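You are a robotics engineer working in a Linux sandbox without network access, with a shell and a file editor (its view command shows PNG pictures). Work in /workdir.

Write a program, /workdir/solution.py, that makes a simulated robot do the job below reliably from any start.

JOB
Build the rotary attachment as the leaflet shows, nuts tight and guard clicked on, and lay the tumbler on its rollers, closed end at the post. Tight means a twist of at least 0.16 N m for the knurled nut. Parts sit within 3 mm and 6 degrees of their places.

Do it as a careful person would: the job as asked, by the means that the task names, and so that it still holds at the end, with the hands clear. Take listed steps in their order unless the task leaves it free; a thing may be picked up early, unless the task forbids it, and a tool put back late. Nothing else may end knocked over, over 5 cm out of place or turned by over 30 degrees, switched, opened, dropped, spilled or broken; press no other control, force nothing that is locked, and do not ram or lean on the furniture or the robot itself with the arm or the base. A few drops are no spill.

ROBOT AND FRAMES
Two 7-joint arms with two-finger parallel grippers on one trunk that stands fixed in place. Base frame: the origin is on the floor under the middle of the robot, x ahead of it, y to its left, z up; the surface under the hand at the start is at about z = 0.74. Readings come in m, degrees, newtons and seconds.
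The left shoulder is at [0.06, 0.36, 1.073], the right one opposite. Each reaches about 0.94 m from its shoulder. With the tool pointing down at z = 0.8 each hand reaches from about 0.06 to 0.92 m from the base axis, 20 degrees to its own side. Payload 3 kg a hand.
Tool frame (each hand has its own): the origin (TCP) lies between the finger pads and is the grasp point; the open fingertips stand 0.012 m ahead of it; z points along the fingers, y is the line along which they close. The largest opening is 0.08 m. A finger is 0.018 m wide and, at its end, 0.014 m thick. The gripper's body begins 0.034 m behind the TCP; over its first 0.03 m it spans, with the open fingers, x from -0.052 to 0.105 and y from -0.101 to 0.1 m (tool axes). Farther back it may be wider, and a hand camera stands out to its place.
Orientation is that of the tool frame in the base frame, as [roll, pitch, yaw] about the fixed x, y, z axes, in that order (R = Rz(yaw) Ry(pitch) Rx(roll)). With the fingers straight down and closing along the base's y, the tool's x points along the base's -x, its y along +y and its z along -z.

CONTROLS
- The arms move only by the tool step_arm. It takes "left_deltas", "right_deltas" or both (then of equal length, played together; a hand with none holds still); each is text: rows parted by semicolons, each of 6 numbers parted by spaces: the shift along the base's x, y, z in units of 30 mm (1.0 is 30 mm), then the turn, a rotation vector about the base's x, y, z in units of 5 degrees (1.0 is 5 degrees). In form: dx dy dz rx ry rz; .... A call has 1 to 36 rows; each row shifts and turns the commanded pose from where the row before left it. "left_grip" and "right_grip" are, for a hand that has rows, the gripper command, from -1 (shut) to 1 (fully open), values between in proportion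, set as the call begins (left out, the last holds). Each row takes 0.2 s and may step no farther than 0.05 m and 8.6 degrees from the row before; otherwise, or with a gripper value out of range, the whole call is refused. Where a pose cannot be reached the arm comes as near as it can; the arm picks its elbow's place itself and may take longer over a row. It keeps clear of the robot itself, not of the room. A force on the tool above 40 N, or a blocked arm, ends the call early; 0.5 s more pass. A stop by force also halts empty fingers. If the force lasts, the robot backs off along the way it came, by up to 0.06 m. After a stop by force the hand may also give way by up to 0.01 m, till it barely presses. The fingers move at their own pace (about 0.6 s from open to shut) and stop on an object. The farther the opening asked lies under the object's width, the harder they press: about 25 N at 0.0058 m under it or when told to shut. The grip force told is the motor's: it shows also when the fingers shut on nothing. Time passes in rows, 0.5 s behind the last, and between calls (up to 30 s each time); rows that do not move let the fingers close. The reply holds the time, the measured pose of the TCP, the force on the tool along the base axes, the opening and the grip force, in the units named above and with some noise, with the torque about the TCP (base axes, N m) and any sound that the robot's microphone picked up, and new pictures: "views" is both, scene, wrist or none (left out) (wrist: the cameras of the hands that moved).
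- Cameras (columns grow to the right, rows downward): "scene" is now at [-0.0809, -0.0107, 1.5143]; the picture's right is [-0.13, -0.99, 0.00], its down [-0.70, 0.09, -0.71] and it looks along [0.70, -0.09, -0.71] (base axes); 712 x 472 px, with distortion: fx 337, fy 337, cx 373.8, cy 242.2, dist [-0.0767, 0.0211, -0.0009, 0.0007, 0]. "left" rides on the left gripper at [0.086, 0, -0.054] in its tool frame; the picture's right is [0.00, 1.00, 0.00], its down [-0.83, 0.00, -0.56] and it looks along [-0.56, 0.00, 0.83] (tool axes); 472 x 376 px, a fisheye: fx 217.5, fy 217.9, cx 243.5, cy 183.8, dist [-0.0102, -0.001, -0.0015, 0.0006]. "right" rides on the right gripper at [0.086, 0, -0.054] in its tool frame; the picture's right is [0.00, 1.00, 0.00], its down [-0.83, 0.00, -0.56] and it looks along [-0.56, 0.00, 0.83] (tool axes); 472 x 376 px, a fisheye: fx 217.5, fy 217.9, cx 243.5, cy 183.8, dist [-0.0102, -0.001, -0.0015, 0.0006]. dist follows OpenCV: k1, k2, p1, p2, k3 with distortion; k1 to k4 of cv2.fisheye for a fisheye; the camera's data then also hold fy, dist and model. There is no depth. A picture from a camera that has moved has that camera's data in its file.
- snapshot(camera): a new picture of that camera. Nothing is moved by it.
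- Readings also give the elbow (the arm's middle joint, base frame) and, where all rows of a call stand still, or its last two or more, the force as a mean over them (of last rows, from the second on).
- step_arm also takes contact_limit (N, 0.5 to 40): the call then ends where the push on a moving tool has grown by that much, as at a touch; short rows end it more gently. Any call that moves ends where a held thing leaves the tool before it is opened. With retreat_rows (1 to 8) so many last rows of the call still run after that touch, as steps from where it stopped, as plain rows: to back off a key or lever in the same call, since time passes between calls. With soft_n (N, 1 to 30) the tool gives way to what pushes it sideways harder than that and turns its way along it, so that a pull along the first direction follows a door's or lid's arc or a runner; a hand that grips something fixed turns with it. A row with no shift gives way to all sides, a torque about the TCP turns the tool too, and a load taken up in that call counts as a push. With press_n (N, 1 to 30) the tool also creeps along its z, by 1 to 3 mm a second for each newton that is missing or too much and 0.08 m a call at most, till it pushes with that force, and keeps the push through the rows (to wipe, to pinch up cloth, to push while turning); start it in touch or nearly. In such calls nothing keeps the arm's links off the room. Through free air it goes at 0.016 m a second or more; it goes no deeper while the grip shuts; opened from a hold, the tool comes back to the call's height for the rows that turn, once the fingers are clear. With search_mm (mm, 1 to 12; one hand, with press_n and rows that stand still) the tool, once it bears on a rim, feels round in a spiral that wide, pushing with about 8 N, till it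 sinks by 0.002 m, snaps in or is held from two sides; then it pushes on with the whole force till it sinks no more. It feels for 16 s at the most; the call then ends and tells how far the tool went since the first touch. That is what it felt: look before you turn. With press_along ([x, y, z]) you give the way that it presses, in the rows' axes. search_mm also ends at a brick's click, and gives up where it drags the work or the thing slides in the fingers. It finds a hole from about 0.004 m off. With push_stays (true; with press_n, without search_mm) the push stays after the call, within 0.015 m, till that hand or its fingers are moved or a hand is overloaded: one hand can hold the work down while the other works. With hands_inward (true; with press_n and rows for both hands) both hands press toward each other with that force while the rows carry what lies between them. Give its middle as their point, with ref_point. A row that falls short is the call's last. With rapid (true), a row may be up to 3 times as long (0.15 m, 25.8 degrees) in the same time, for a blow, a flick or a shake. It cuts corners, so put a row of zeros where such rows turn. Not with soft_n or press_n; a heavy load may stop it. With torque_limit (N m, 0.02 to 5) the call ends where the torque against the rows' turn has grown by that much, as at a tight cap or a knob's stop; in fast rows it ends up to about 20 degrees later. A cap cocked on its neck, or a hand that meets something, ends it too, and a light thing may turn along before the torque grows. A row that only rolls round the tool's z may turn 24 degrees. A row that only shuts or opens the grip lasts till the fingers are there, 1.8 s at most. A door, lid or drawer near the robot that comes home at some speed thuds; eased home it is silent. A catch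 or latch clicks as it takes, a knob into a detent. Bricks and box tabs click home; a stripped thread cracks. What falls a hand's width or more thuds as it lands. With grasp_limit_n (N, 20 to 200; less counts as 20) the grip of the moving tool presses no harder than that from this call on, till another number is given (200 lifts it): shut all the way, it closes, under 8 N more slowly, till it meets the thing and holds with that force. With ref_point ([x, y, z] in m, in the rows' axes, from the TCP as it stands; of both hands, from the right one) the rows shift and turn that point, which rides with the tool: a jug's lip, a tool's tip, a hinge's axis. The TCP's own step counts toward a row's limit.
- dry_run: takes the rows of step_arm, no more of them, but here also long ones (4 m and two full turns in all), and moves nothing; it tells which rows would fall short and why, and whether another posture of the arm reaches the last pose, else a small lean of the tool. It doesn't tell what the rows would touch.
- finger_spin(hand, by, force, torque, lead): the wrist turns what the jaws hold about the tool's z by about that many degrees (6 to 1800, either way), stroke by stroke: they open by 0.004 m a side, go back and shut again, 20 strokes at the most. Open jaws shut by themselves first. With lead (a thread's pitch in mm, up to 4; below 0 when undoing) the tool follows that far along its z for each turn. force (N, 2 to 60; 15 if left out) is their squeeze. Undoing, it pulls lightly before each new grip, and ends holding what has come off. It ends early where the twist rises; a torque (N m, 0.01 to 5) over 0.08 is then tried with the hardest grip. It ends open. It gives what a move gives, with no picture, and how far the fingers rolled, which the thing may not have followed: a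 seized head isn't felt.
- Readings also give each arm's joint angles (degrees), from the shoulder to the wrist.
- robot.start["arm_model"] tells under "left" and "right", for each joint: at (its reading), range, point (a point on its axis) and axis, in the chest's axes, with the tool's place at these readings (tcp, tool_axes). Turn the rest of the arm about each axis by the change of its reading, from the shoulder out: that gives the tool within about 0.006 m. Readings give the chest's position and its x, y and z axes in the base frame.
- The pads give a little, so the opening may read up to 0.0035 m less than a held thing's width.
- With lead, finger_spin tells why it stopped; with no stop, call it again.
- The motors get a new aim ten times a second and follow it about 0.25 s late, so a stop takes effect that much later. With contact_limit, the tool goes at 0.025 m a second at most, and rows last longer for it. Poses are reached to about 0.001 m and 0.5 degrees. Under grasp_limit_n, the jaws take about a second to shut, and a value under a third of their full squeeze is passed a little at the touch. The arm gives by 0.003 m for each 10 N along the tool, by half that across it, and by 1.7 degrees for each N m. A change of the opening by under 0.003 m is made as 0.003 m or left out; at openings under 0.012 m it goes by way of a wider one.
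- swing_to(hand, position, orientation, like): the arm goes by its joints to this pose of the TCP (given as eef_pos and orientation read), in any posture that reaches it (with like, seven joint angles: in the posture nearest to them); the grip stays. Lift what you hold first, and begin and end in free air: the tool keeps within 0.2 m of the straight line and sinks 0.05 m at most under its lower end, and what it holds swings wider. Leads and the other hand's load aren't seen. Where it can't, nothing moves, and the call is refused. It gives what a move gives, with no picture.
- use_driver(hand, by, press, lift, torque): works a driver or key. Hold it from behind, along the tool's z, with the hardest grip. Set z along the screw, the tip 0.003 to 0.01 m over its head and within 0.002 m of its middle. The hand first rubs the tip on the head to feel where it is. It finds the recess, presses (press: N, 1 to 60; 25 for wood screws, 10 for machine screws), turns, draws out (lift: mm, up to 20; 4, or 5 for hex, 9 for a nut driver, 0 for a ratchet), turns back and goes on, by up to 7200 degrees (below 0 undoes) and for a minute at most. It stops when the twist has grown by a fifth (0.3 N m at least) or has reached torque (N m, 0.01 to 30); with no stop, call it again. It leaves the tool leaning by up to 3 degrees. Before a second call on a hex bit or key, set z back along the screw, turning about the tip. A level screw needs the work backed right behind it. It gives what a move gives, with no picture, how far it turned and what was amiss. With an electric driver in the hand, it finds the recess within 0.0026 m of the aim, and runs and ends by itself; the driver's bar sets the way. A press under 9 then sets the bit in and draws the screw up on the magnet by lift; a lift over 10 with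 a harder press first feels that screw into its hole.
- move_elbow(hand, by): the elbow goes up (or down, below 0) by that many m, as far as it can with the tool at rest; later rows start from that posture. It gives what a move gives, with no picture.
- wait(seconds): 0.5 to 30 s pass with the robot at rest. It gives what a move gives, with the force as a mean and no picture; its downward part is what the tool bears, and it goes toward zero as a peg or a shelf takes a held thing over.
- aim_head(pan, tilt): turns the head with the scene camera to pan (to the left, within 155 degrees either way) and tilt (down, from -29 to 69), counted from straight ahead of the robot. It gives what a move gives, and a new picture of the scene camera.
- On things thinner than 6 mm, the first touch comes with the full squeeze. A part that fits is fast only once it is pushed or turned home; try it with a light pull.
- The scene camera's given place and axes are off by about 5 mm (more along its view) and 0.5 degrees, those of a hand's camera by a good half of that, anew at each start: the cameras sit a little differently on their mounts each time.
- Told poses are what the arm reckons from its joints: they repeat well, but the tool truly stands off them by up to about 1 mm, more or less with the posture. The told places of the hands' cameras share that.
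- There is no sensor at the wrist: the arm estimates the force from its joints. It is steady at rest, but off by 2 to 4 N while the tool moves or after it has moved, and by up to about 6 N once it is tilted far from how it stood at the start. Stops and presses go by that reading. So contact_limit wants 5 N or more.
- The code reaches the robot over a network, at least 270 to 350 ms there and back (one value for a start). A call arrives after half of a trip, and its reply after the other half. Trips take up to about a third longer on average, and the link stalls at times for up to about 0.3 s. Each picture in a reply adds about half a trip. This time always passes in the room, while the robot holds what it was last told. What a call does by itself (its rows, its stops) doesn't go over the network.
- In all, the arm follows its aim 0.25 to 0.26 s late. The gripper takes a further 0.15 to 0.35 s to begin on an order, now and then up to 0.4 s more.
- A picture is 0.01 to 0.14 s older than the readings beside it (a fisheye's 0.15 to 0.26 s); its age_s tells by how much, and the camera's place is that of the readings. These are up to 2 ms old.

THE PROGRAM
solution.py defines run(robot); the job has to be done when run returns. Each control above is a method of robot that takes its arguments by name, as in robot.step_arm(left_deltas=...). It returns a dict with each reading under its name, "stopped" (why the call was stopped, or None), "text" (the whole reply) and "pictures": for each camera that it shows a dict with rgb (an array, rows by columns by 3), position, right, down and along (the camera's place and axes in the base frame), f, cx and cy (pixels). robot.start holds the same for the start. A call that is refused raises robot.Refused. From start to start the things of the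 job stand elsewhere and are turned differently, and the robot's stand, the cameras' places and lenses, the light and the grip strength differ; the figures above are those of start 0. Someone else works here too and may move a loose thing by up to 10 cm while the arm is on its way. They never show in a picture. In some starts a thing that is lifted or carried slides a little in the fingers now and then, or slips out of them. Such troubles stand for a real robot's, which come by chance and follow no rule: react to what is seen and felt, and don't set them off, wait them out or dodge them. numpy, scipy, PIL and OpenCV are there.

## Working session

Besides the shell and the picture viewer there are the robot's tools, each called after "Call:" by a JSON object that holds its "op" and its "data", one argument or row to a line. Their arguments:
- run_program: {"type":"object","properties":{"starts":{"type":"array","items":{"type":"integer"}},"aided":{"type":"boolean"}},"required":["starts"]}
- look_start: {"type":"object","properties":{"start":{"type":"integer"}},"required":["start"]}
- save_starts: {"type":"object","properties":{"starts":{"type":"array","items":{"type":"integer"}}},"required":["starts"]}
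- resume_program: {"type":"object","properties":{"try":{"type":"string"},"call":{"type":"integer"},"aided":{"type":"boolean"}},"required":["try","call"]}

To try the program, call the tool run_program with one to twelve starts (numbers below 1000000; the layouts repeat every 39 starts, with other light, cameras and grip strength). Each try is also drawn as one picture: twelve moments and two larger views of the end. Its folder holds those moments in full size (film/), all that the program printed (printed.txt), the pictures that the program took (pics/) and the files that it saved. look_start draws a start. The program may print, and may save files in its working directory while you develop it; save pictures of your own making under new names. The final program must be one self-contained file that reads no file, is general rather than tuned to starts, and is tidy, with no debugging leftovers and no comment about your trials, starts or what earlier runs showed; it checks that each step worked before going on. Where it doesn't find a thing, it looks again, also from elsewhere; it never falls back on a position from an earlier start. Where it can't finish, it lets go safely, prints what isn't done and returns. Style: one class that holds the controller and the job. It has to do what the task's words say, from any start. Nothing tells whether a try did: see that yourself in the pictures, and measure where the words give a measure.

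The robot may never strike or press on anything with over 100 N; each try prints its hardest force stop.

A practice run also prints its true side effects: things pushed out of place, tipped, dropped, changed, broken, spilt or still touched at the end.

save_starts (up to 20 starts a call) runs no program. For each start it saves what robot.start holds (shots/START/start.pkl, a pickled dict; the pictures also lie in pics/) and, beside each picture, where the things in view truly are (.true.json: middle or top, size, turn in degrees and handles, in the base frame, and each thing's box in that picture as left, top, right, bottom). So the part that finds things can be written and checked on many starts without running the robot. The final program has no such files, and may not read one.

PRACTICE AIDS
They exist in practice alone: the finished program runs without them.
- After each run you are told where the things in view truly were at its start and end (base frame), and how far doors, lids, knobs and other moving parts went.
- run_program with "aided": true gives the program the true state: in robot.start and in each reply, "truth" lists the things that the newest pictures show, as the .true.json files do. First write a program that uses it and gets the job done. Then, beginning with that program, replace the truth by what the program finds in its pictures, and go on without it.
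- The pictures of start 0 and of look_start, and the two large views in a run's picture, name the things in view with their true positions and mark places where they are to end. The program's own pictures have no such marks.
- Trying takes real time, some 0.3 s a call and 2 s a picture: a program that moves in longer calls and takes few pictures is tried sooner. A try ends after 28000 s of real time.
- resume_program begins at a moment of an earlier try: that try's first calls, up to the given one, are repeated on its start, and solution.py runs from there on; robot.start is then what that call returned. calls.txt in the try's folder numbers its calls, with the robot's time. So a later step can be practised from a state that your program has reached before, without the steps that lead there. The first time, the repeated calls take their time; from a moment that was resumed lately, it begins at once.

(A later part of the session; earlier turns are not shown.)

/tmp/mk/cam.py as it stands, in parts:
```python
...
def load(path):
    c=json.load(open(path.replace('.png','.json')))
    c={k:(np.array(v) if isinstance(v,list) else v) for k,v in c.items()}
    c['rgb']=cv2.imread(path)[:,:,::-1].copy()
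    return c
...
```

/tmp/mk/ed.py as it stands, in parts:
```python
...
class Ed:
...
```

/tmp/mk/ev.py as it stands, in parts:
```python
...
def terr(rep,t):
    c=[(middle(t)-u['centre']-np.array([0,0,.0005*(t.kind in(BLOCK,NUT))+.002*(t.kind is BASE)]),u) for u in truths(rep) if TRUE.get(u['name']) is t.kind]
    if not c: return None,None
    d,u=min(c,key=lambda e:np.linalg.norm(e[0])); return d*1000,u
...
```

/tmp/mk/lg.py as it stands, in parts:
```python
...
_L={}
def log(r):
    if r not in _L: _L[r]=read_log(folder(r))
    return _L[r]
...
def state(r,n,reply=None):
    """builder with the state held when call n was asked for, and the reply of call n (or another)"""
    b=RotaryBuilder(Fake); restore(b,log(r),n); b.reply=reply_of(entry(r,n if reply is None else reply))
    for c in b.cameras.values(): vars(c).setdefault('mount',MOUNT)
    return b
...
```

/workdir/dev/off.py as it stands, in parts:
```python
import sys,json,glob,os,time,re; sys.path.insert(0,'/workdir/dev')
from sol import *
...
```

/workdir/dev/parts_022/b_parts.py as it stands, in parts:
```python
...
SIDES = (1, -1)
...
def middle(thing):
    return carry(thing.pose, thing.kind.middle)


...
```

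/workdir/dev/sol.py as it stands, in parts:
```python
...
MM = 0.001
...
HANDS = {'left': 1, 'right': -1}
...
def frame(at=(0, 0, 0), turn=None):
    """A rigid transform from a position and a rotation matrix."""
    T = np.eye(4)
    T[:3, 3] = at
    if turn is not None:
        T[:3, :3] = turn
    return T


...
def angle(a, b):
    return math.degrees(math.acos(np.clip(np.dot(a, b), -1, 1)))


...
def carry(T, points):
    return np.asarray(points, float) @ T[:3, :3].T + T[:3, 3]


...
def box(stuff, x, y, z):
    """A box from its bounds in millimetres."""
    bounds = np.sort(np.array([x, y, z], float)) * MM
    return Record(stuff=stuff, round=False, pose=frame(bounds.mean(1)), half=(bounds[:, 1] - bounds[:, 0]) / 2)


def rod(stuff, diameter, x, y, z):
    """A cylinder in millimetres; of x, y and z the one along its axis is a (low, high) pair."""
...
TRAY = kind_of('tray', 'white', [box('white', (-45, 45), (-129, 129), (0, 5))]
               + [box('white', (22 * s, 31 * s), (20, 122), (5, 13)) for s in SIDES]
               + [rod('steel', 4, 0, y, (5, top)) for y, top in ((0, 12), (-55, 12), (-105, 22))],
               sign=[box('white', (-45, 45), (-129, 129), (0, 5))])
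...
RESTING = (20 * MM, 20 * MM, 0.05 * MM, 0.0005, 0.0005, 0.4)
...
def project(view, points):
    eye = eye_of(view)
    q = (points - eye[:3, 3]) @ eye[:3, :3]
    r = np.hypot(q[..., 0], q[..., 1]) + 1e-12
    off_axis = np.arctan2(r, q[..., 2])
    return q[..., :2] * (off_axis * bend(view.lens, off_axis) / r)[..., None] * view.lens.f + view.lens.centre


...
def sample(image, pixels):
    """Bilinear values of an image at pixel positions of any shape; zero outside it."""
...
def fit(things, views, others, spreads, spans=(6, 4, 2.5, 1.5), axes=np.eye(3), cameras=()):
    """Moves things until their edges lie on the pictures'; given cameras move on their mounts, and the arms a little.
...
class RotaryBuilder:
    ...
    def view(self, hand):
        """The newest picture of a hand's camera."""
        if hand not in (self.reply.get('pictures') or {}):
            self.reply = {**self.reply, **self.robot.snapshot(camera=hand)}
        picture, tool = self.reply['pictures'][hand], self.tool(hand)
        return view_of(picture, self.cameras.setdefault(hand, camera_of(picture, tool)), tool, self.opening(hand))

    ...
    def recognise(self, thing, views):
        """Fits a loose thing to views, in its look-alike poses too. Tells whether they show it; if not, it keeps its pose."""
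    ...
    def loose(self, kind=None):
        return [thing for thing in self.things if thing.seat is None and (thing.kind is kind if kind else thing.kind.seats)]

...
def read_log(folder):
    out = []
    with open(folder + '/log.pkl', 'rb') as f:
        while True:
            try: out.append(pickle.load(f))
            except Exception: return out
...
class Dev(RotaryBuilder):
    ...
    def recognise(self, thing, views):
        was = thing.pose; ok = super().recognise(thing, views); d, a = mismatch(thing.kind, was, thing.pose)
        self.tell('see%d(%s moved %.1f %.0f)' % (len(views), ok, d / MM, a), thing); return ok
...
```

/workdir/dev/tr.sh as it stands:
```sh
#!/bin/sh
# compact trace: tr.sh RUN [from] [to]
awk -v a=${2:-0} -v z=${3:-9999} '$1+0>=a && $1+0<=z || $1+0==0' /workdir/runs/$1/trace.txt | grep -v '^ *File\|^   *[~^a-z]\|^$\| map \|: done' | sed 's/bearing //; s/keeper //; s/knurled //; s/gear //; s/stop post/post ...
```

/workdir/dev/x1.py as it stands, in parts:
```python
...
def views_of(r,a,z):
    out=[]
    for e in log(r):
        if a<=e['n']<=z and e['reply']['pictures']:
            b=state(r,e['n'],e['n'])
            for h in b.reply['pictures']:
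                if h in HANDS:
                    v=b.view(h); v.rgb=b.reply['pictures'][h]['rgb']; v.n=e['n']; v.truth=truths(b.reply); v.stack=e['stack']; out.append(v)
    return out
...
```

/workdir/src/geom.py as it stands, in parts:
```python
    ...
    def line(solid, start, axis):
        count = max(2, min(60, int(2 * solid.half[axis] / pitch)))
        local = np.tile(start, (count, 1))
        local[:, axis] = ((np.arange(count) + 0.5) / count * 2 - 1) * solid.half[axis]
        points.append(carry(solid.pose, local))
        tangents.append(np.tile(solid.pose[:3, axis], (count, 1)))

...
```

```bash
cd /workdir/dev && export OMP_NUM_THREADS=1; cat > z3.py <<'E'
from lg import *
r,h=sys.argv[1],sys.argv[2]; last=None
for e in log(r):
    if int(sys.argv[3])<=e['n']<=int(sys.argv[4]):
        j=np.array(e['reply'][h+'_joint angles'])
        if last is None or np.abs(j-last)[:3].max()>8 or e['name']=='move_elbow' and e['kw']['hand']==h: print(e['n'],e['name'][:10],e['stack'].split('>')[-2:],j.round().astype(int),np.round(np.array(e['reply'][h+'_eef_pos'])*1e3).astype(int),'elbow',np.round(np.array(e['reply'][h+'_elbow'])*1e3).astype(int)); last=j
E
python z3.py 023_start169 left 190 300 | tail -32; cat > z4.py <<'E'
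from lg import *
for r in sorted(glob.glob('/workdir/runs/02[23]_*')):
    L=read_log(r); out=[]
    for h in HANDS:
        J=np.array([e['reply'][h+'_joint angles'] for e in L]); E=np.array([e['reply'][h+'_elbow'] for e in L]); n=sum(e['name']=='move_elbow' and e['kw']['hand']==h for e in L)
        out.append('%s |j1|%3.0f j2min%4.0f |j3|%3.0f elbz%.2f raises %d'%(h[0],np.abs(J[:,0]).max(),J[:,1].min(),np.abs(J[:,2]).max(),E[:,2].min(),n))
    print(r[-12:],' | '.join(out),flush=True)
E
python z4.py
```

```text
213 move_elbow ['travel', 'raise_elbow'] [ 163  -50 -136   94  -71   44   64] [756 140 864] elbow [ 346  389 1229]
216 step_arm ['take', 'move'] [ 154  -64 -126   93  -88   47   69] [755 146 811] elbow [ 364  434 1167]
218 step_arm ['put_away', 'travel'] [ 136  -46 -132  122 -137   28   23] [652 280 802] elbow [ 294  504 1250]
219 move_elbow ['travel', 'raise_elbow'] [ 161  -36 -157  118 -144   17   47] [652 280 802] elbow [ 303  409 1286]
221 step_arm ['put_away', 'move'] [ 151  -41 -148  118 -143   22   39] [652 280 786] elbow [ 308  445 1267]
223 step_arm ['put_away', 'let_go'] [ 138  -35 -135  129 -139   24   34] [615 280 827] elbow [ 269  470 1299]
224 step_arm ['look_at', 'travel'] [ 134  -46 -125  114  -51   49   -7] [652 295 841] elbow [ 288  499 1260]
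225 move_elbow ['travel', 'raise_elbow'] [ 163  -30 -157  117  -18   37  -27] [652 295 841] elbow [ 284  393 1309]
227 step_arm ['look_at', 'travel'] [ 142  -41 -131  114  -44   46   81] [652 274 841] elbow [ 293  466 1275]
228 move_elbow ['travel', 'raise_elbow'] [ 158  -32 -150  116  -26   39   70] [652 274 841] elbow [ 288  405 1302]
230 step_arm ['look_at', 'travel'] [ 141  -43 -119  121  -53   49   10] [584 160 854] elbow [ 296  459 1276]
231 move_elbow ['travel', 'raise_elbow'] [ 163  -27 -143  124  -27   37   -6] [584 161 853] elbow [ 269  371 1324]
233 step_arm ['look_at', 'travel'] [ 151  -37 -127  121  -44   44   96] [584 140 853] elbow [ 293  415 1296]
234 move_elbow ['travel', 'raise_elbow'] [ 160  -31 -137  122  -33   40   90] [584 140 853] elbow [ 281  381 1313]
236 step_arm ['look_at', 'travel'] [ 130  -51 -119  113  -57   53   -4] [651 296 840] elbow [ 288  522 1242]
237 move_elbow ['travel', 'raise_elbow'] [ 162  -30 -156  117  -20   37  -26] [651 296 840] elbow [ 283  395 1309]
239 step_arm ['look_at', 'travel'] [ 143  -40 -133  114  -42   44   80] [651 276 840] elbow [ 292  460 1280]
240 move_elbow ['travel', 'raise_elbow'] [ 163  -31 -155  116  -21   37   67] [651 275 841] elbow [ 286  392 1306]
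242 step_arm ['take', 'travel'] [ 140  -53 -126  106  -57   60  -16] [662 285 813] elbow [ 317  490 1227]
243 move_elbow ['travel', 'raise_elbow'] [ 160  -39 -150  108  -34   47  -28] [662 285 812] elbow [ 313  407 1274]
246 step_arm ['take', 'move'] [ 149  -53 -138  105  -54   50  -17] [662 286 757] elbow [ 335  461 1216]
248 step_arm ['insert', 'travel'] [ 162  -66 -124   74  -51   73   36] [737 136 838] elbow [ 374  390 1157]
249 move_elbow ['travel', 'raise_elbow'] [ 163  -65 -126   74  -48   72   35] [737 136 838] elbow [ 373  386 1162]
258 step_arm ['take', 'travel'] [ 151  -65 -118   92  -40   85   44] [600 150 826] elbow [ 361  442 1170]
259 move_elbow ['travel', 'raise_elbow'] [ 162  -52 -135   93  -24   78   34] [600 150 826] elbow [ 350  394 1220]
262 step_arm ['take', 'move'] [ 155  -67 -125   90  -40   79   41] [600 150 771] elbow [ 369  428 1154]
264 step_arm ['insert', 'travel'] [ 164  -78 -108   88 -107   62 -105] [715 -35 846] elbow [ 384  373 1111]
266 move_elbow ['travel', 'raise_elbow'] [ 164  -80 -108   88 -109   62 -104] [715 -36 840] elbow [ 385  373 1104]
272 step_arm ['look_at', 'travel'] [ 164  -92  -89   82 -107   82  -58] [714 -31 875] elbow [ 386  370 1062]
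274 step_arm ['recover', 'let_go'] [161 -82 -92  86 -98  81 -56] [702 -23 928] elbow [ 383  384 1112]
290 step_arm ['park', 'travel'] [ 65 -82 -68 149 -67  94  37] [ 420  451 1000] elbow [   1  673 1146]
291 move_elbow ['travel', 'raise_elbow'] [  0 -26 -15 156  -8  50  -8] [ 421  450 1000] elbow [  -9  381 1392]
022_start120 l |j1|152 j2min -67 |j3|163 elbz1.09 raises 15 | r |j1| 42 j2min -29 |j3| 48 elbz1.11 raises 8
022_start123 l |j1| 92 j2min -29 |j3| 63 elbz1.08 raises 29 | r |j1| 90 j2min -30 |j3| 60 elbz1.08 raises 8
022_start124 l |j1| 75 j2min -33 |j3| 76 elbz1.06 raises 10 | r |j1| 46 j2min -29 |j3| 30 elbz1.09 raises 2
022_start125 l |j1| 87 j2min -32 |j3| 79 elbz1.08 raises 16 | r |j1| 54 j2min -32 |j3| 38 elbz1.13 raises 2
022_start131 l |j1| 46 j2min -28 |j3| 49 elbz1.07 raises 20 | r |j1| 55 j2min -33 |j3| 41 elbz1.19 raises 13
022_start132 l |j1|164 j2min -88 |j3|138 elbz1.05 raises 12 | r |j1| 50 j2min -30 |j3| 32 elbz1.10 raises 3
022_start133 l |j1| 68 j2min -29 |j3| 57 elbz1.06 raises 27 | r |j1| 51 j2min -33 |j3| 41 elbz1.08 raises 16
022_start142 l |j1| 42 j2min -28 |j3| 52 elbz1.07 raises 5 | r |j1| 32 j2min -29 |j3| 29 elbz1.10 raises 1
022_start144 l |j1| 54 j2min -28 |j3| 34 elbz1.09 raises 11 | r |j1| 47 j2min -32 |j3| 44 elbz1.10 raises 15
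022_start149 l |j1|151 j2min -67 |j3|163 elbz1.06 raises 9 | r |j1| 50 j2min -31 |j3| 36 elbz1.11 raises 4
022_start154 l |j1| 43 j2min -30 |j3| 38 elbz1.07 raises 8 | r |j1| 49 j2min -32 |j3| 45 elbz1.05 raises 9
022_start155 l |j1| 36 j2min -26 |j3| 34 elbz1.07 raises 4 | r |j1| 47 j2min -27 |j3| 35 elbz1.12 raises 1
023_start160 l |j1| 61 j2min -29 |j3| 42 elbz1.05 raises 10 | r |j1| 46 j2min -28 |j3| 36 elbz1.10 raises 2
023_start161 l |j1| 43 j2min -28 |j3| 49 elbz1.12 raises 11 | r |j1| 46 j2min -29 |j3| 29 elbz1.14 raises 3
023_start162 l |j1| 43 j2min -30 |j3| 55 elbz1.07 raises 16 | r |j1| 56 j2min -30 |j3| 34 elbz1.15 raises 4
023_start163 l |j1|163 j2min -80 |j3|139 elbz1.05 raises 21 | r |j1| 49 j2min -29 |j3| 42 elbz1.10 raises 5
023_start164 l |j1| 62 j2min -29 |j3| 41 elbz1.07 raises 14 | r |j1| 59 j2min -32 |j3| 37 elbz1.13 raises 7
023_start165 l |j1| 44 j2min -32 |j3| 45 elbz1.11 raises 14 | r |j1| 51 j2min -33 |j3| 42 elbz1.12 raises 4
023_start166 l |j1| 60 j2min -33 |j3| 49 elbz1.10 raises 20 | r |j1| 77 j2min -34 |j3| 42 elbz1.12 raises 7
023_start167 l |j1| 58 j2min -30 |j3| 33 elbz1.12 raises 13 | r |j1| 62 j2min -29 |j3| 32 elbz1.13 raises 6
023_start168 l |j1| 45 j2min -30 |j3| 43 elbz1.06 raises 24 | r |j1| 52 j2min -32 |j3| 40 elbz1.09 raises 23
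023_start169 l |j1|164 j2min -92 |j3|160 elbz1.06 raises 32 | r |j1| 49 j2min -36 |j3| 46 elbz1.12 raises 5
023_start170 l |j1| 86 j2min -28 |j3| 62 elbz1.08 raises 16 | r |j1| 62 j2min -34 |j3| 43 elbz1.16 raises 6
023_start171 l |j1| 54 j2min -33 |j3| 44 elbz1.04 raises 33 | r |j1| 54 j2min -32 |j3| 38 elbz1.12 raises 29
```

```bash
cd /workdir/dev && export OMP_NUM_THREADS=1; cat > z4.py <<'E'
from lg import *
for r in ('022_start120','022_start132','022_start149','023_start163','023_start169','022_start123','023_start170'):
    L=log(r); h='left'; J=np.array([e['reply'][h+'_joint angles'] for e in L]); bad=np.abs(J[:,0])>84
    print(r,'calls flipped',bad.sum())
    for i in np.nonzero(bad[1:]&~bad[:-1])[0][:2]:
        for e in L[i-1:i+3]: print('  ',e['n'],e['name'][:10],'>'.join(e['stack'].split('>')[-2:]),np.round(e['reply'][h+'_joint angles']).astype(int),np.round(np.array(e['reply'][h+'_eef_pos'])*1e3).astype(int),np.round(e['reply'][h+'_orientation']).astype(int))
E
python z4.py; cat fk.py
```

```text
022_start120 calls flipped 17
   467 move_elbow travel>raise_elbow [  8 -28 -23 156 -13  51  -4] [ 420  450 1000] [-180    0 -180]
   468 step_arm park>travel [  8 -28 -23 156 -13  51  -4] [ 420  450 1000] [-180    0 -180]
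   469 step_arm take>travel [ -92  -41  104  138  140   36 -112] [612 285 921] [-180   52  165]
   470 move_elbow travel>raise_elbow [-129  -14  140  133  152   19 -148] [612 285 922] [-180   53  165]
022_start132 calls flipped 17
   332 step_arm let_go>move [  8 -28 -22 156 -13  50  -4] [ 420  450 1000] [-180    0  180]
   333 step_arm park>travel [  8 -28 -22 156 -13  50  -4] [ 420  450 1000] [-180    0  180]
   334 step_arm take>travel [ 104  -65  -97  145   32  -19 -103] [612 274 934] [-180   60  135]
   335 move_elbow travel>raise_elbow [ 127  -38 -138  136  -68  -33    3] [612 273 934] [-180   60  136]
022_start149 calls flipped 23
   332 step_arm let_go>move [  0 -26 -14 156  -8  50  -8] [ 420  450 1000] [180   0 180]
   333 step_arm park>travel [  0 -26 -14 156  -8  50  -8] [ 420  450 1000] [180   0 180]
   334 step_arm take>travel [ -89  -45  103  138  140   36 -107] [611 272 922] [-180   52  166]
   335 move_elbow travel>raise_elbow [-122  -16  134  133  152   19 -146] [612 272 922] [-180   52  165]
023_start163 calls flipped 17
   523 step_arm mount>let_go [ 14 -29 -29 156 -17  52  -1] [ 420  450 1000] [-180    0  180]
   524 step_arm park>travel [ 14 -29 -29 156 -17  52  -1] [ 420  450 1000] [-180    0  180]
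   525 step_arm take>travel [  86  -68 -101  137 -140   36   79] [624 415 922] [-180   52 -180]
   526 move_elbow travel>raise_elbow [  99  -37 -112  131 -153   18  118] [623 414 922] [-180   52 -180]
023_start169 calls flipped 124
   164 move_elbow travel>raise_elbow [  50   41  -27  124   19  -21 -165] [687 154 855] [180 -45   0]
   165 step_arm take>travel [  50   41  -27  124   19  -21 -165] [687 153 855] [180 -45   0]
   166 step_arm park>travel [ 108   46 -122  153   43   64  -47] [ 420  450 1000] [-180    0  180]
   167 move_elbow travel>raise_elbow [ 146   27 -160  156   12   50  -23] [ 420  450 1000] [-180    0  180]
022_start123 calls flipped 1
   561 step_arm take>move [  53   60  -15  100    2  -22 -162] [ 635 -104  758] [180 -45 -30]
   562 step_arm take>grip [  53   59  -15  100    2  -22 -163] [ 635 -104  759] [-180  -45  -31]
   563 step_arm put_away>travel [ 92  37 -60 128  69  10 -44] [609 102 930] [167  32 152]
   564 step_arm put_away>travel [ 79  53 -45 117 109   8 -53] [606 129 794] [-180   34  180]
023_start170 calls flipped 2
   418 step_arm take>move [  10   47   17   97   -3   59 -153] [583  85 761] [-180   24    1]
   419 step_arm take>grip [  10   47   17   97   -3   59 -153] [583  86 761] [180  24   1]
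   420 step_arm put_away>travel [ 84  82 -62 120  -5 -32 -96] [666  91 795] [180 -60   0]
   421 move_elbow travel>raise_elbow [  76   70  -48  119   18  -32 -129] [666  91 794] [-180  -60    0]
   423 step_arm put_away>move [  76   73  -47  118   18  -32 -128] [666  91 780] [-180  -60    0]
   424 step_arm let_go>grip [  76   73  -47  118   19  -33 -128] [666  91 778] [-180  -60    0]
   425 step_arm put_away>let_go [  86   72  -57  128    6  -32 -113] [635  92 815] [-180  -60    0]
   426 step_arm take>travel [ 31  33 -15 106  12  43 -80] [675 173 862] [180   0  90]
from lg import *
def fk(model,q):
    T=np.eye(4); out=[]
    for at,p,a,v in zip(model['at'],model['point'],model['axis'],q):
        p=np.array(p)+[0,0,1.073]; a=unit(a); out.append((carry(T,p),T[:3,:3]@a))
        T=T@turned(np.eye(4),rot(a,v-at),p)
    return out,T@frame(np.array(model['tcp'])+[0,0,1.073],np.array(model['tool_axes']).T)
if __name__=='__main__':
    r='020_start84'; m=entry(r,0)['reply']['arm_model']['left']
    for n in (90,91,94,95,100,103,104,107,108,113,114,115,120,125):
        p=entry(r,n)['reply']; J,T=fk(m,p['left_joint angles']); W,a6=J[5]; a5=J[4][1]
        tool=frame(p['left_eef_pos'],Rotation.from_euler('xyz',p['left_orientation'],degrees=True).as_matrix())
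        tb=[t for t in truths(p) if 'tumbler' in t['name']]
        print(n,(p['stopped'] or '')[30:60],'tcp',np.round(T[:3,3]*1e3),'W',np.round(W*1e3),'model',np.round(posture('left',tool)[0]*1e3),'a5',a5,'a6',a6,p['left_contact_force'],tb and tb[0]['centre'])
```

```bash
cd /workdir && for s in 160 166 171; do echo "== $s"; sh dev/tr.sh 023_start$s | grep -v "see8\| base(" | grep -B3 -A1 "did not close\|cannot go" | cut -c1-125; done
```

```text
== 160
 176 645.2 see2(True moved 4.0 2) roller q0.79 [722 -101 756] err [-1.1 0.7 0.4] yaw -44.9/-133.0 t 92.2/92
 176 645.2 take roller right final cost 9.6 leans [17, 16] tight 0
 179 656.5 see1(True moved 5.4 2) roller q0.73 [725 -104 760] err [1.7 -1.7 4.2] yaw -103.6/-133.0 t 90.0/92
 182 662.3 * the fingers did not close on the roller as they should
 186 679.4 see2(True moved 2.2 1) roller q0.73 [730 -201 763] err [-1.8 0.4 -0.2] yaw -90.7/-90.0 t 90.0/90
 188 688.9 see2(True moved 5.8 2) roller q0.76 [723 -100 757] err [-2.2 0.3 0.6] yaw -45.0/-132.0 t 92.1/92
 188 688.9 take roller right final cost 8.9 leans [17, 16] tight 0
 191 700.5 see1(True moved 6.1 2) roller q0.73 [726 -103 760] err [1.4 -3. 4.2] yaw 12.9/-132.0 t 90.0/92
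 194 706.4 * the fingers did not close on the roller as they should
 196 710.4 take roller left final cost 6.8 leans [15, 16] tight 0
== 166
 161 611.5 see1(True moved 16.6 2) roller q0.81 [715 -40 764] err [12.2 -1.7 10.2] yaw -75.3/84.0 t 91.6/91
 161 611.5 take roller left final cost 6.6 leans [8, 9] tight 0
 164 630.3 see1(True moved 0.5 1) roller q0.65 [715 -39 765] err [12.1 -1.4 10.6] yaw -61.4/84.0 t 93.1/91
 167 635.8 * the fingers did not close on the roller as they should
 169 639.7 take roller left final cost 7.7 leans [7, 9] tight 0
--
 199 742.2 sits(True off 2.0) roller q0.74 [711 145 785] err [0.3 -0.2 0.7] yaw -87.0/-180.0 t 90.5/90
 199 742.2 take bar left final cost 9.1 leans [0, 0] tight 1
 201 755.9 see1(True moved 0.4 1) bar q0.87 [595 265 758] err [-0.4 -0.2 0.2] yaw 85.9/-94.0 t 0.0/0
 204 761.2 * the bar cannot go to its place as it is held
 206 765.7 * DROP bar 9/26 slipped out
--
 393 1293.1 see1(True moved 12.6 2) guard q0.68 [672 22 773] err [7.1 4.1 11.1] yaw 85.2/-90.0 t 88.8/90
 393 1293.1 take guard left rough cost 25.9 leans [15, 47] tight 1
 395 1310.6 see1(True moved 3.5 0) guard q0.68 [675 22 772] err [10.4 4. 10. ] yaw 83.7/-90.0 t 88.5/90
 398 1316.1 * the fingers did not close on the guard as they should
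 400 1319.6 take guard left rough cost 27.5 leans [0, 61] tight 1
 401 1323.4 see1(True moved 6.7 2) guard q0.70 [675 15 773] err [9.1 4.4 12.3] yaw 78.5/-88.0 t 87.1/90
 404 1328.9 * the fingers did not close on the guard as they should
 410 1346.3 see2(False moved 0.0 0) guard q0.41 [675 15 773] err [9.1 7.4 13.3] yaw 78.5/-89.0 t 87.1/90
== 171
 222 746.9 see1(True moved 10.1 0) bar q0.90 [642 76 758] err [-5.3 0.4 8.2] yaw 91.2/-89.0 t 0.0/0
 222 746.9 take bar left final cost 2.0 leans [8, 8] tight 0
 223 748.5 see1(True moved 1.0 0) bar q0.89 [643 76 758] err [-4.4 0. 8.2] yaw 91.2/-89.0 t 0.0/0
 226 753.9 * the fingers did not close on the bar as they should
 228 757.7 take bar left final cost 2.1 leans [8, 8] tight 0
 229 759.2 see1(True moved 0.9 0) bar q0.88 [642 76 758] err [-5.3 0. 8.2] yaw 91.5/-89.0 t 0.0/0
 232 764.7 * the fingers did not close on the bar as they should
 236 776.2 see2(True moved 0.1 0) bar q0.82 [645 150 758] err [-0.5 0.2 0.2] yaw 90.0/-90.0 t 0.0/0
 238 785.6 see2(True moved 10.5 1) bar q0.83 [647 76 749] err [-0.3 -0.1 -1.1] yaw 91.3/-89.0 t 0.9/0
 238 785.6 take bar left final cost 3.5 leans [8, 8] tight 0
 239 788.7 see1(True moved 9.7 1) bar q0.86 [644 76 758] err [-3.3 -0.1 8.2] yaw 91.7/-89.0 t 0.1/0
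 242 794.2 * the fingers did not close on the bar as they should
 244 797.7 take bar left final cost 2.7 leans [8, 8] tight 0
 245 799.8 see1(True moved 2.5 0) bar q0.89 [641 76 758] err [-5.8 -0.4 8.2] yaw 91.3/-89.0 t 0.1/0
 248 805.6 * the fingers did not close on the bar as they should
 250 809.1 take bar left final cost 2.8 leans [8, 8] tight 0
 251 811.0 see1(True moved 2.2 0) bar q0.85 [643 76 758] err [-3.7 0.2 8.2] yaw 91.2/-89.0 t 0.2/0
 254 816.5 * the fingers did not close on the bar as they should
 258 828.2 see2(True moved 0.3 0) bar q0.85 [645 150 758] err [-0.3 0. 0.2] yaw 90.0/-90.0 t 0.0/0
```

```bash
cd /workdir/dev && export OMP_NUM_THREADS=1; cat > z5.py <<'E'
# rectified view of the tray at rail height, late in several runs
from x1 import *
ims=[]
for r in ('023_start160','023_start161','023_start163','023_start165','023_start167','023_start171','022_start124','022_start142'):
    L=log(r); b=state(r,L[-1]['n']); tr=[t for t in b.things if t.kind is TRAY]
    if not tr: continue
    tr=tr[0]; best=None; c=carry(tr.pose,np.array([0,.07,.013]))
    for e in L[len(L)//2:]:
        for h,p in (e['reply']['pictures'] or {}).items():
            if h in HANDS:
                d=c-np.array(p['position']); s=angle(d,-Z)+angle(d,np.array(p['along']))*.7+100*np.linalg.norm(d)
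                if best is None or s<best[0]: best=(s,e['n'],h)
    v=views_of(r,best[1],best[1])[0]
    g=np.stack(np.meshgrid(np.arange(-55,55,.5),np.arange(-10,140,.5),[13.],indexing='xy'),-1)[:,:,0]*MM
    im=sample(np.ascontiguousarray(v.rgb).astype(np.float32),project(v,carry(tr.pose,g))); im=np.clip((im-im.mean())*2+150,0,255).astype(np.uint8)
    for y in range(0,140,20): cv2.line(im,(0,(y+10)*2),(8,(y+10)*2),(255,0,0)); cv2.putText(im,str(y),(10,(y+10)*2+4),0,.35,(255,0,0))
    for x in (-31,-22,22,31): cv2.line(im,((x+55)*2,0),((x+55)*2,8),(255,0,0))
    ims.append(im)
ims+=[ims[0]*0]*(-len(ims)%4)
cv2.imwrite('m.png',np.vstack([np.hstack(ims[i:i+4]) for i in range(0,len(ims),4)])[...,::-1])
E
python z5.py
```

```text
(no output)
```

View /workdir/dev/m.png

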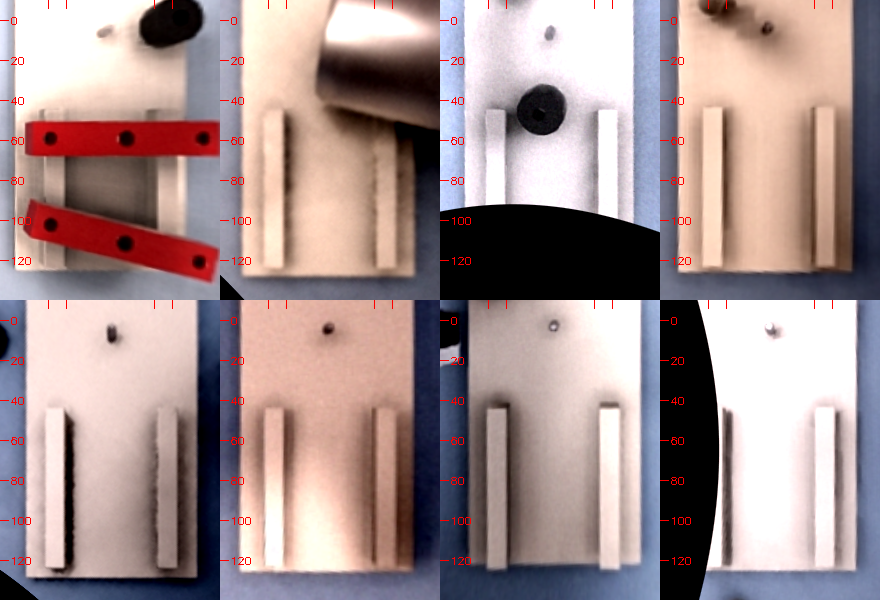

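```bash
cd /workdir/dev && export OMP_NUM_THREADS=1; sed -e 's/\[0,.07,.013\]/[0,-.055,.013]/; s/np.arange(-10,140,.5)/np.arange(-135,15,.5)/; s/range(0,140,20)/range(-130,15,20)/; s/(y+10)/(y+135)/g; s/\[13\.\]/[11.]/; s/L\[len(L)\/\/2:\]/L[len(L)*3\/\/4:]/' z5.py > z6.py; python z6.py
```

```text
(no output)
```

View /workdir/dev/m.png

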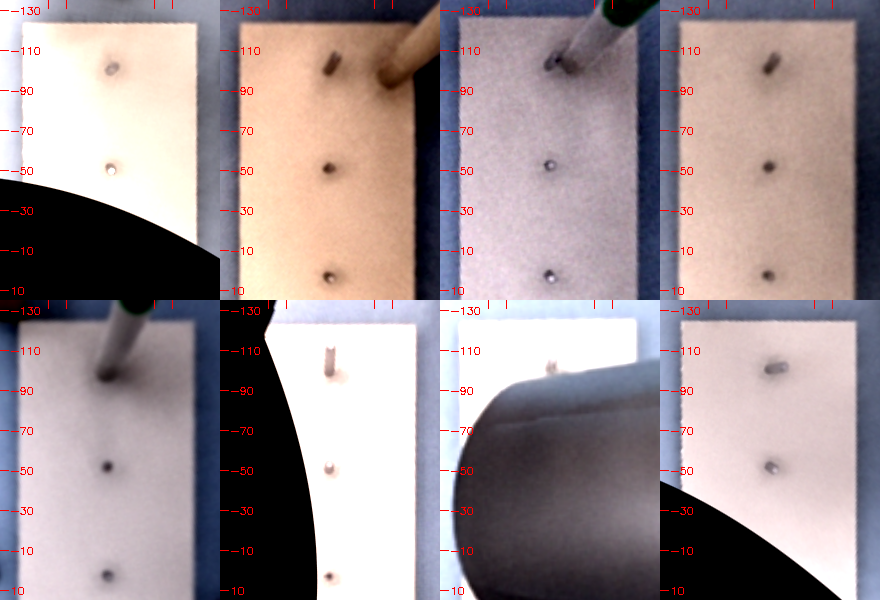

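```bash
cd /workdir && cp -r parts dev/parts_023 && cat dev/ed.py && cat dev/ev.py | head -20 && sed -n 345,420p parts/d_plan.py
```

```text
# tiny edit helper:  with Ed('parts/x.py') as R: R(old,new)
class Ed:
    def __init__(s,p): s.p='/workdir/'+p; s.t=open(s.p).read()
    def __enter__(s): return s
    def __call__(s,a,b,n=1):
        assert s.t.count(a)==n,(s.t.count(a),a); s.t=s.t.replace(a,b)
    def between(s,a,z,b):
        i=s.t.index(a); j=s.t.index(z,i+1) if z else len(s.t); s.t=s.t[:i]+b+s.t[j:]
    def __exit__(s,e,*_):
        if e is None: open(s.p,'w').write(s.t)
# replays survey + near vision of logged runs against the truth
from lg import *
import sol
def terr(rep,t):
    c=[(middle(t)-u['centre']-np.array([0,0,.0005*(t.kind in(BLOCK,NUT))+.002*(t.kind is BASE)]),u) for u in truths(rep) if TRUE.get(u['name']) is t.kind]
    if not c: return None,None
    d,u=min(c,key=lambda e:np.linalg.norm(e[0])); return d*1000,u
def survey(r,verbose=True):
    L=log(r); b=RotaryBuilder(Fake); V=[]; T=[]
    for e in L:
        if e['n']==0 or e['stack'].startswith('survey'):
            b.reply=reply_of(e); T+=truths(b.reply)
            for h in b.reply['pictures']:
                if h in HANDS:
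                    v=b.view(h); v.rgb=b.reply['pictures'][h]['rgb']; v.name='%d%s'%(e['n'],h[0])
                    if e['n']: V.append(v)
    t0=time.time(); b.map_table(V); b.V=V
    if verbose:
        print(r,'%.0fs'%(time.time()-t0),[np.r_[c.error[:3,3],rotvec(c.error[:3,:3])]*1000 for c in b.cameras.values()])
        print('  ','; '.join('%s q%.2f %s'%(t.kind.name.split()[-1],t.quality,'' if (d:=terr({'truth':T},t)[0]) is None else np.round(d,1)) for t in b.things if t.kind is not CRADLE))
    Costs known from the other end of the way are added. With tries, only so many likely grips of each width are rated.
    """
    costs, best = np.full((len(poses), len(grips)), np.inf), np.zeros((len(poses), len(grips), 4, 4), np.float32)
    known, highest = known + np.zeros(len(grips)), max(poses, key=lambda pose: pose[2, 3])
    for width in np.unique(widths[np.isfinite(known)]):
        opening, chosen = min(width + spare, 0.08), np.nonzero((widths == width) & np.isfinite(known))[0]
        rows, tools, extra = stances(kind, highest, grips[chosen], opening, ground.slack, ease)
        rows, extra = chosen[rows], extra + known[chosen[rows]]
        sunk = lowest(tools, opening) < carry(highest, kind.skin)[:, 2].min() - 0.3 * MM
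        likely = list(dict.fromkeys(rows[np.argsort(extra + (lean_of(tools) / 30) ** 2 + 4 * sunk)]))[:tries]
        rows, tools, extra = (column[np.isin(rows, likely)] for column in (rows, tools, extra))
        placed = (np.array(poses) @ inverse(highest))[:, None] @ tools
        rated = rate(hand, placed.reshape(-1, 4, 4), opening, ground).reshape(len(poses), -1) + extra
        for row in np.unique(rows[np.isfinite(rated).any(0)]):
            mine = np.nonzero(rows == row)[0]
            choice = np.arange(len(poses)), mine[rated[:, mine].argmin(1)]
            costs[:, row], best[:, row] = rated[choice], placed[choice]
    return costs, best


def hold(hand, kind, pose, grip, opening, ground):
    """The best tool pose that holds a thing in this pose with this grip; None if there is none."""
    for margins in (ground, tight(ground)):
        costs, tools = holds(hand, kind, [pose], grip[None], np.array([opening]), 0, margins)
        if np.isfinite(costs[0, 0]):
            return tools[0, 0]
    return None


def free_spots(kind, up, ground, allowed, dislike, count=14):
    """Poses in which a thing can be set down on bare, level ground, in the least disliked places."""
    upright = abs(up[2]) > 0.9
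    yaws = (0,) if upright and kind.round else range(0, 180 if upright and len(kind.turns) == 2 else 360, 30)
    models = np.array([resting(kind, up, yaw, (0, 0, 0)) for yaw in yaws])
    points = spread_over(models, skin(kind.shape, 9 * MM))
    places = np.array(list(itertools.product(np.arange(0.53, 0.92, 0.012), np.arange(-0.4, 0.52, 0.012), [0])))
    places = places[under(allowed, places)]
    chosen, poses = [], []
    for place in places[np.argsort(dislike(places))]:
        if len(chosen) < count and all(np.linalg.norm(place - other) > 0.04 for other in chosen):
            floor = under(ground.bare, points + place).min(1)
            level = (under(ground.clear, points + place).max(1) < floor + MM) & (floor < TABLE + 0.015)
            level &= under(allowed, points + place).all(1)
            poses += [shifted(model, place + height * Z) for model, height in zip(models[level], floor[level])]
            chosen += [place] * int(level.any())
    return poses


def distance_from(point):
    """A dislike of places that grows with their distance from a point."""
    return lambda places: 3 * np.linalg.norm(places[..., :2] - point[:2], axis=-1)


def grasp_costs(hand, kind, poses, spare, ground, known=0, **options):
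    """Costs and tool poses of all the grasps of a kind on a thing in some poses."""
    grasps = grasps_of(kind)
    return holds(hand, kind, poses, grasps.tool, grasps.width, spare, ground, known, **options)


def turning_cost(kind, pose):
    """What it costs to put a thing in straight from a pose: all but the long round ones are stood upright first."""
    return 2 * HOP_COST * (angle(pose[2, :3], Z) > 12 and (kind is NUT or not kind.round))


def stopovers(kind, ups, finals, ground, allowed, dislike, hops=1, most=np.inf):
    """Where a thing can be set down on its way: for each side that may point up, the best spots and their costs.

    The costs cover all that is left to do, in up to so many hops; finals tells for each hand what each
    grasp costs at the goal.
    """
    sides = [Record(spots=np.array(spots), rest=np.inf, toll=HOP_COST + 3 * (up is not kind.rests[0]) + dislike(np.array(spots)[:, :3, 3]))
             for up in ups if (spots := free_spots(kind, up, ground, allowed, dislike))]
    onward, stops = finals, []
    for hop in range(hops):
        if hop:
            onward = {hand: np.min([(grasp_costs(hand, kind, spots, PUT_SPARE, ground, ease=True)[0] + costs[:, None]).min(0)
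```

```bash
cd /workdir/dev && export OMP_NUM_THREADS=1; cat > ev3.py <<'E'
# pick views: error statistics (only where the pose known before was good);  ev3.py tag RUN...
from ev import *
out={}
for r in sys.argv[2:]:
    for e in log(r)[:-1]:
        for h in (e['reply'].get('pictures') or {}):
            if h in HANDS and e['n'] and e['stack'].endswith('take>travel'):
                b=state(r,e['n']); v=b.view(h); t=min(b.loose(),key=lambda t:np.linalg.norm(middle(t)-carry(v.tool,(0,0,.06)))); d0,u=terr(b.reply,t)
                if d0 is None: continue
                ok=b.recognise(t,[v]); d,u=terr(b.reply,t); out[r,e['n']]=(t.kind.name.split()[-1],np.linalg.norm(d0),np.linalg.norm(d),ok,t.quality,d)
    _ = __import__('lg')._L.clear()
pickle.dump(out,open('/tmp/ev3_%s.pkl'%sys.argv[1],'wb'))
E
cd /workdir && ./build.sh && cd dev && mkdir -p /tmp/old && cp *.py /tmp/old/ && sed -i "s#sys.path.insert(0,'/workdir/dev')#sys.path.insert(0,'/tmp/old')#" /tmp/old/off.py && (cd /tmp/old && nohup python ev3.py old $(cd /workdir/runs; ls -d 023_* 022_*) > /tmp/ev3_old.log 2>&1 &) 
python - <<'E'
from ed import Ed
with Ed('parts/b_parts.py') as R:
    R("""[box('white', (-45, 45), (-129, 129), (0, 5))]
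               + [box('white', (22 * s, 31 * s), (20, 122), (5, 13)) for s in SIDES]
               + [rod('steel', 4, 0, y, (5, top)) for y, top in ((0, 12), (-55, 12), (-105, 22))],
               sign=[box('white', (-45, 45), (-129, 129), (0, 5))])""",
"""[box('white', (-45, 45), (-127, 127), (0, 5))]
               + [box('white', (23 * s, 33 * s), (43.5, 123.5), (5, 13)) for s in SIDES]
               + [rod('steel', 4, 0, y, (5, top)) for y, top in ((3.5, 12), (-51.5, 12), (-101.5, 22))],
               sign=[box('white', (-45, 45), (-127, 127), (0, 5))])""")
with Ed('parts/d_plan.py') as R:
    R('''    """Fits a loose thing to the views: level on what it stands on, or askew if that matches clearly better."""
''','''    """Fits a loose thing to the views: level on what it stands on, or askew if that matches clearly better.

    A single view tells little of depth, so there the thing keeps its height and tilt unless they are clearly wrong.
    """
''')
    R('''            best.pose = bearing
    thing.pose,''','''            best.pose = bearing
    if len(views) == 1:
        kept = Record(kind=kind, pose=thing.pose)
        fit([kept], views, others, [RESTING], spans)
        best = kept if kept.quality > best.quality - 0.05 else best
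    thing.pose,''')
E
cd /workdir && ./build.sh && cd dev && timeout 560 python ev3.py new $(cd /workdir/runs; ls -d 023_*); cat /tmp/ev3_old.log
```

```text
(no output)
```

```bash
cd /workdir/dev && export OMP_NUM_THREADS=1; cat > ev3c.py <<'E'
import pickle,numpy as np,sys
np.set_printoptions(precision=1,suppress=True)
A,B=(pickle.load(open('/tmp/ev3_%s.pkl'%t,'rb')) for t in sys.argv[1:3]); K=[k for k in B if k in A]
for kind in sorted({A[k][0] for k in K}):
    ks=[k for k in K if A[k][0]==kind and A[k][1]<4.5]; print(kind,len(ks),'old mean %.2f max %.1f | new mean %.2f max %.1f'%(np.mean([A[k][2] for k in ks]),max(A[k][2] for k in ks),np.mean([B[k][2] for k in ks]),max(B[k][2] for k in ks)))
for k in K:
    if (abs(A[k][2]-B[k][2])>1 and A[k][1]<30) or A[k][3]!=B[k][3] or (B[k][2]>3.5 and B[k][3]): print(k[0][-7:],k[1],A[k][0],'before %.1f old %.1f q%.2f new %.1f q%.2f'%(A[k][1],A[k][2],A[k][4],B[k][2],B[k][4]),B[k][3],B[k][5])
E
sleep 45; ls /tmp/ev3*; python ev3c.py old new
```

```text
/tmp/ev3_new.pkl
/tmp/ev3_old.log
/tmp/ev3_old.pkl
bar 44 old mean 2.33 max 10.6 | new mean 1.24 max 4.4
block 88 old mean 1.09 max 4.4 | new mean 1.08 max 4.4
guard 44 old mean 1.18 max 5.3 | new mean 1.15 max 5.3
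motor 26 old mean 1.04 max 2.6 | new mean 1.03 max 2.6
nut 35 old mean 1.12 max 2.6 | new mean 1.16 max 3.6
post 24 old mean 2.07 max 4.8 | new mean 1.80 max 3.2
roller 44 old mean 2.80 max 16.0 | new mean 1.54 max 3.4
tumbler 31 old mean 1.90 max 7.6 | new mean 1.92 max 7.6
tart160 177 roller before 1.3 old 4.8 q0.73 new 1.8 q0.72 True [-1.   1.5  0.4]
tart160 179 roller before 1.3 old 4.9 q0.73 new 2.1 q0.71 True [-1.1  1.7  0.4]
tart160 189 roller before 2.3 old 4.9 q0.72 new 1.4 q0.69 True [-1.1  0.7  0.6]
tart160 191 roller before 2.3 old 5.4 q0.73 new 1.3 q0.70 True [-1.   0.5  0.6]
tart160 199 roller before 7.7 old 4.3 q0.80 new 4.3 q0.80 True [ 0.5 -0.8  4.2]
tart160 201 roller before 7.7 old 4.3 q0.80 new 4.3 q0.80 True [ 0.5 -0.8  4.2]
tart161 184 roller before 2.8 old 4.1 q0.70 new 0.3 q0.72 True [ 0.1  0.1 -0.3]
tart162 180 tumbler before 1.5 old 4.1 q0.66 new 4.1 q0.66 True [0.2 3.9 1.2]
tart162 232 roller before 3.0 old 5.2 q0.78 new 3.4 q0.75 True [-2.6 -2.2  0.5]
tart162 272 nut before 2.8 old 0.5 q0.84 new 3.6 q0.80 True [-2.3  1.1  2.6]
tart163 156 roller before 2.2 old 5.1 q0.81 new 1.7 q0.80 True [0.4 0.9 1.4]
tart163 158 roller before 2.2 old 5.2 q0.82 new 1.8 q0.81 True [0.4 1.1 1.4]
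tart163 270 nut before 0.5 old 2.1 q0.64 new 1.1 q0.69 True [-0.2  1.  -0.2]
tart163 525 tumbler before 1.4 old 3.5 q0.74 new 3.5 q0.74 True [-3.5 -0.4  0. ]
tart163 527 tumbler before 1.4 old 4.4 q0.74 new 4.4 q0.74 True [-4.4 -0.3  0. ]
tart164 61 block before 1.2 old 4.4 q0.56 new 4.4 q0.56 True [-3.4  2.8  0.1]
tart164 210 roller before 1.8 old 4.9 q0.76 new 1.7 q0.79 True [-1.7  0.4 -0.1]
tart164 467 guard before 2.1 old 0.6 q0.85 new 2.2 q0.83 True [ 1.3 -0.1  1.8]
tart165 131 roller before 2.9 old 4.0 q0.69 new 0.6 q0.71 True [ 0.4 -0.1 -0.4]
tart165 440 post before 1.3 old 4.6 q0.65 new 1.5 q0.62 True [ 1.  -1.  -0.5]
tart165 442 post before 1.3 old 4.8 q0.63 new 1.5 q0.60 True [ 0.8 -1.1 -0.5]
tart166 116 roller before 2.7 old 3.4 q0.71 new 1.6 q0.75 True [-0.1 -0.6  1.5]
tart166 146 roller before 1.4 old 3.9 q0.72 new 0.7 q0.70 True [ 0.6  0.2 -0.1]
tart166 161 roller before 2.3 old 16.0 q0.81 new 1.3 q0.79 True [-0.3 -0.4  1.2]
tart166 164 roller before 16.0 old 16.1 q0.65 new 16.1 q0.65 True [12.1 -1.4 10.6]
tart166 393 guard before 9.7 old 13.8 q0.68 new 13.8 q0.68 True [ 7.1  4.1 11.1]
tart166 395 guard before 13.8 old 14.9 q0.68 new 14.9 q0.68 True [10.4  4.  10. ]
tart166 401 guard before 18.1 old 15.9 q0.70 new 15.9 q0.72 True [ 9.1  4.3 12.3]
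tart166 425 guard before 9.7 old 15.9 q0.76 new 15.9 q0.76 True [-9.   1.6 13. ]
tart166 459 guard before 1.1 old 5.3 q0.73 new 5.3 q0.73 True [2.6 2.  4.1]
tart169 113 roller before 0.8 old 3.8 q0.73 new 1.3 q0.70 True [-0.   1.  -0.8]
tart169 115 roller before 0.8 old 3.7 q0.73 new 1.1 q0.71 True [-0.   0.8 -0.8]
tart169 284 bar before 2.8 old 4.1 q0.78 new 4.1 q0.78 True [0.8 1.  3.8]
tart169 293 bar before 2.8 old 1.4 q0.77 new 4.4 q0.75 True [ 3.3 -0.3  2.8]
tart169 510 guard before 0.3 old 1.6 q0.64 new 0.5 q0.90 True [-0.5 -0.  -0. ]
tart169 512 guard before 0.3 old 3.1 q0.92 new 0.7 q0.89 True [-0.2 -0.7 -0. ]
tart170 492 tumbler before 1.0 old 7.6 q0.70 new 7.6 q0.70 True [-7.6 -0.5  0. ]
tart170 494 tumbler before 1.0 old 6.3 q0.67 new 6.3 q0.67 True [-6.3 -0.5  0. ]
tart171 222 bar before 1.3 old 9.7 q0.90 new 1.0 q0.89 True [-0.2  0.3 -0.9]
tart171 223 bar before 9.7 old 9.3 q0.89 new 0.4 q0.91 True [-0.2  0.1  0.3]
tart171 229 bar before 9.3 old 9.7 q0.88 new 1.5 q0.90 True [-1.5 -0.1  0.3]
tart171 239 bar before 1.1 old 8.8 q0.86 new 1.2 q0.86 True [ 0.5 -0.  -1.1]
tart171 245 bar before 8.8 old 10.0 q0.89 new 1.5 q0.92 True [-1.5 -0.3  0.3]
tart171 251 bar before 10.0 old 9.0 q0.85 new 0.9 q0.88 True [-0.8  0.1  0.3]
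tart171 261 bar before 0.9 old 10.2 q0.89 new 1.0 q0.90 True [-0.6 -0.2 -0.8]
tart171 266 bar before 1.2 old 9.7 q0.88 new 1.2 q0.89 True [-0.3  0.1 -1.2]
tart171 271 bar before 1.0 old 10.6 q0.89 new 1.2 q0.90 True [-0.5 -0.4 -0.9]
tart171 286 bar before 1.1 old 9.9 q0.88 new 1.2 q0.90 True [-0.6 -0.5 -1. ]
```

```bash
cd /workdir && sh dev/tr.sh 023_start166 368 470 | grep -v " base(" | grep "guard\|\*" | cut -c1-125
```

```text
 391 1278.0 see2(True moved 5.3 3) guard q0.61 [660 19 770] err [-4.8 0.6 8.4] yaw 92.8/-90.0 t 90.6/90
 391 1278.0 take guard right rough cost 29.0 leans [0, 62] tight 1
 393 1293.1 see1(True moved 12.6 2) guard q0.68 [672 22 773] err [7.1 4.1 11.1] yaw 85.2/-90.0 t 88.8/90
 393 1293.1 take guard left rough cost 25.9 leans [15, 47] tight 1
 395 1310.6 see1(True moved 3.5 0) guard q0.68 [675 22 772] err [10.4 4. 10. ] yaw 83.7/-90.0 t 88.5/90
 398 1316.1 * the fingers did not close on the guard as they should
 400 1319.6 take guard left rough cost 27.5 leans [0, 61] tight 1
 401 1323.4 see1(True moved 6.7 2) guard q0.70 [675 15 773] err [9.1 4.4 12.3] yaw 78.5/-88.0 t 87.1/90
 404 1328.9 * the fingers did not close on the guard as they should
 410 1346.3 see2(False moved 0.0 0) guard q0.41 [675 15 773] err [9.1 7.4 13.3] yaw 78.5/-89.0 t 87.1/90
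 410 1346.3 * the guard is not where it was; looking for it
 421 1401.6 see2(True moved 6.0 5) guard q0.64 [661 9 768] err [-5.2 1. 8.2] yaw 91.7/-89.0 t 90.1/90
 434 1462.9 see2(True moved 11.1 11) guard q0.75 [664 7 758] err [0.4 -0.5 -0.3] yaw 33.5/-149.0 t 82.9/81
 434 1462.9 take guard right hop cost 17.8 leans [9, 63] tight 0
 437 1474.6 see1(True moved 1.9 2) guard q0.88 [665 8 760] err [0.8 -0.3 1.5] yaw -145.7/-149.0 t 81.2/81
 453 1514.8 see2(True moved 4.0 25) guard q0.77 [570 128 774] err [-0.4 0.2 0.8] yaw 0.6/180.0 t 25.3/25
 457 1527.0 see2(True moved 0.3 0) guard q0.77 [569 128 774] err [-0.6 0.5 0.8] yaw 0.6/180.0 t 25.3/25
 457 1527.0 take guard left hop cost 11.0 leans [20, 45] tight 0
 459 1538.7 see1(True moved 4.8 4) guard q0.73 [573 130 777] err [2.6 2. 4.1] yaw 179.6/180.0 t 23.8/25
 467 1564.1 see1(True moved 2.8 0) guard q0.92 [755 333 767] err [-0.7 -0.3 0. ] yaw 90.3/90.0 t 0.0/0
 469 1575.7 see2(True moved 0.8 0) guard q0.68 [755 333 767] err [-1.3 0.2 -0. ] yaw 90.3/90.0 t 0.0/0
 469 1575.7 take guard left final cost 1.9 leans [0, 0] tight 0
```

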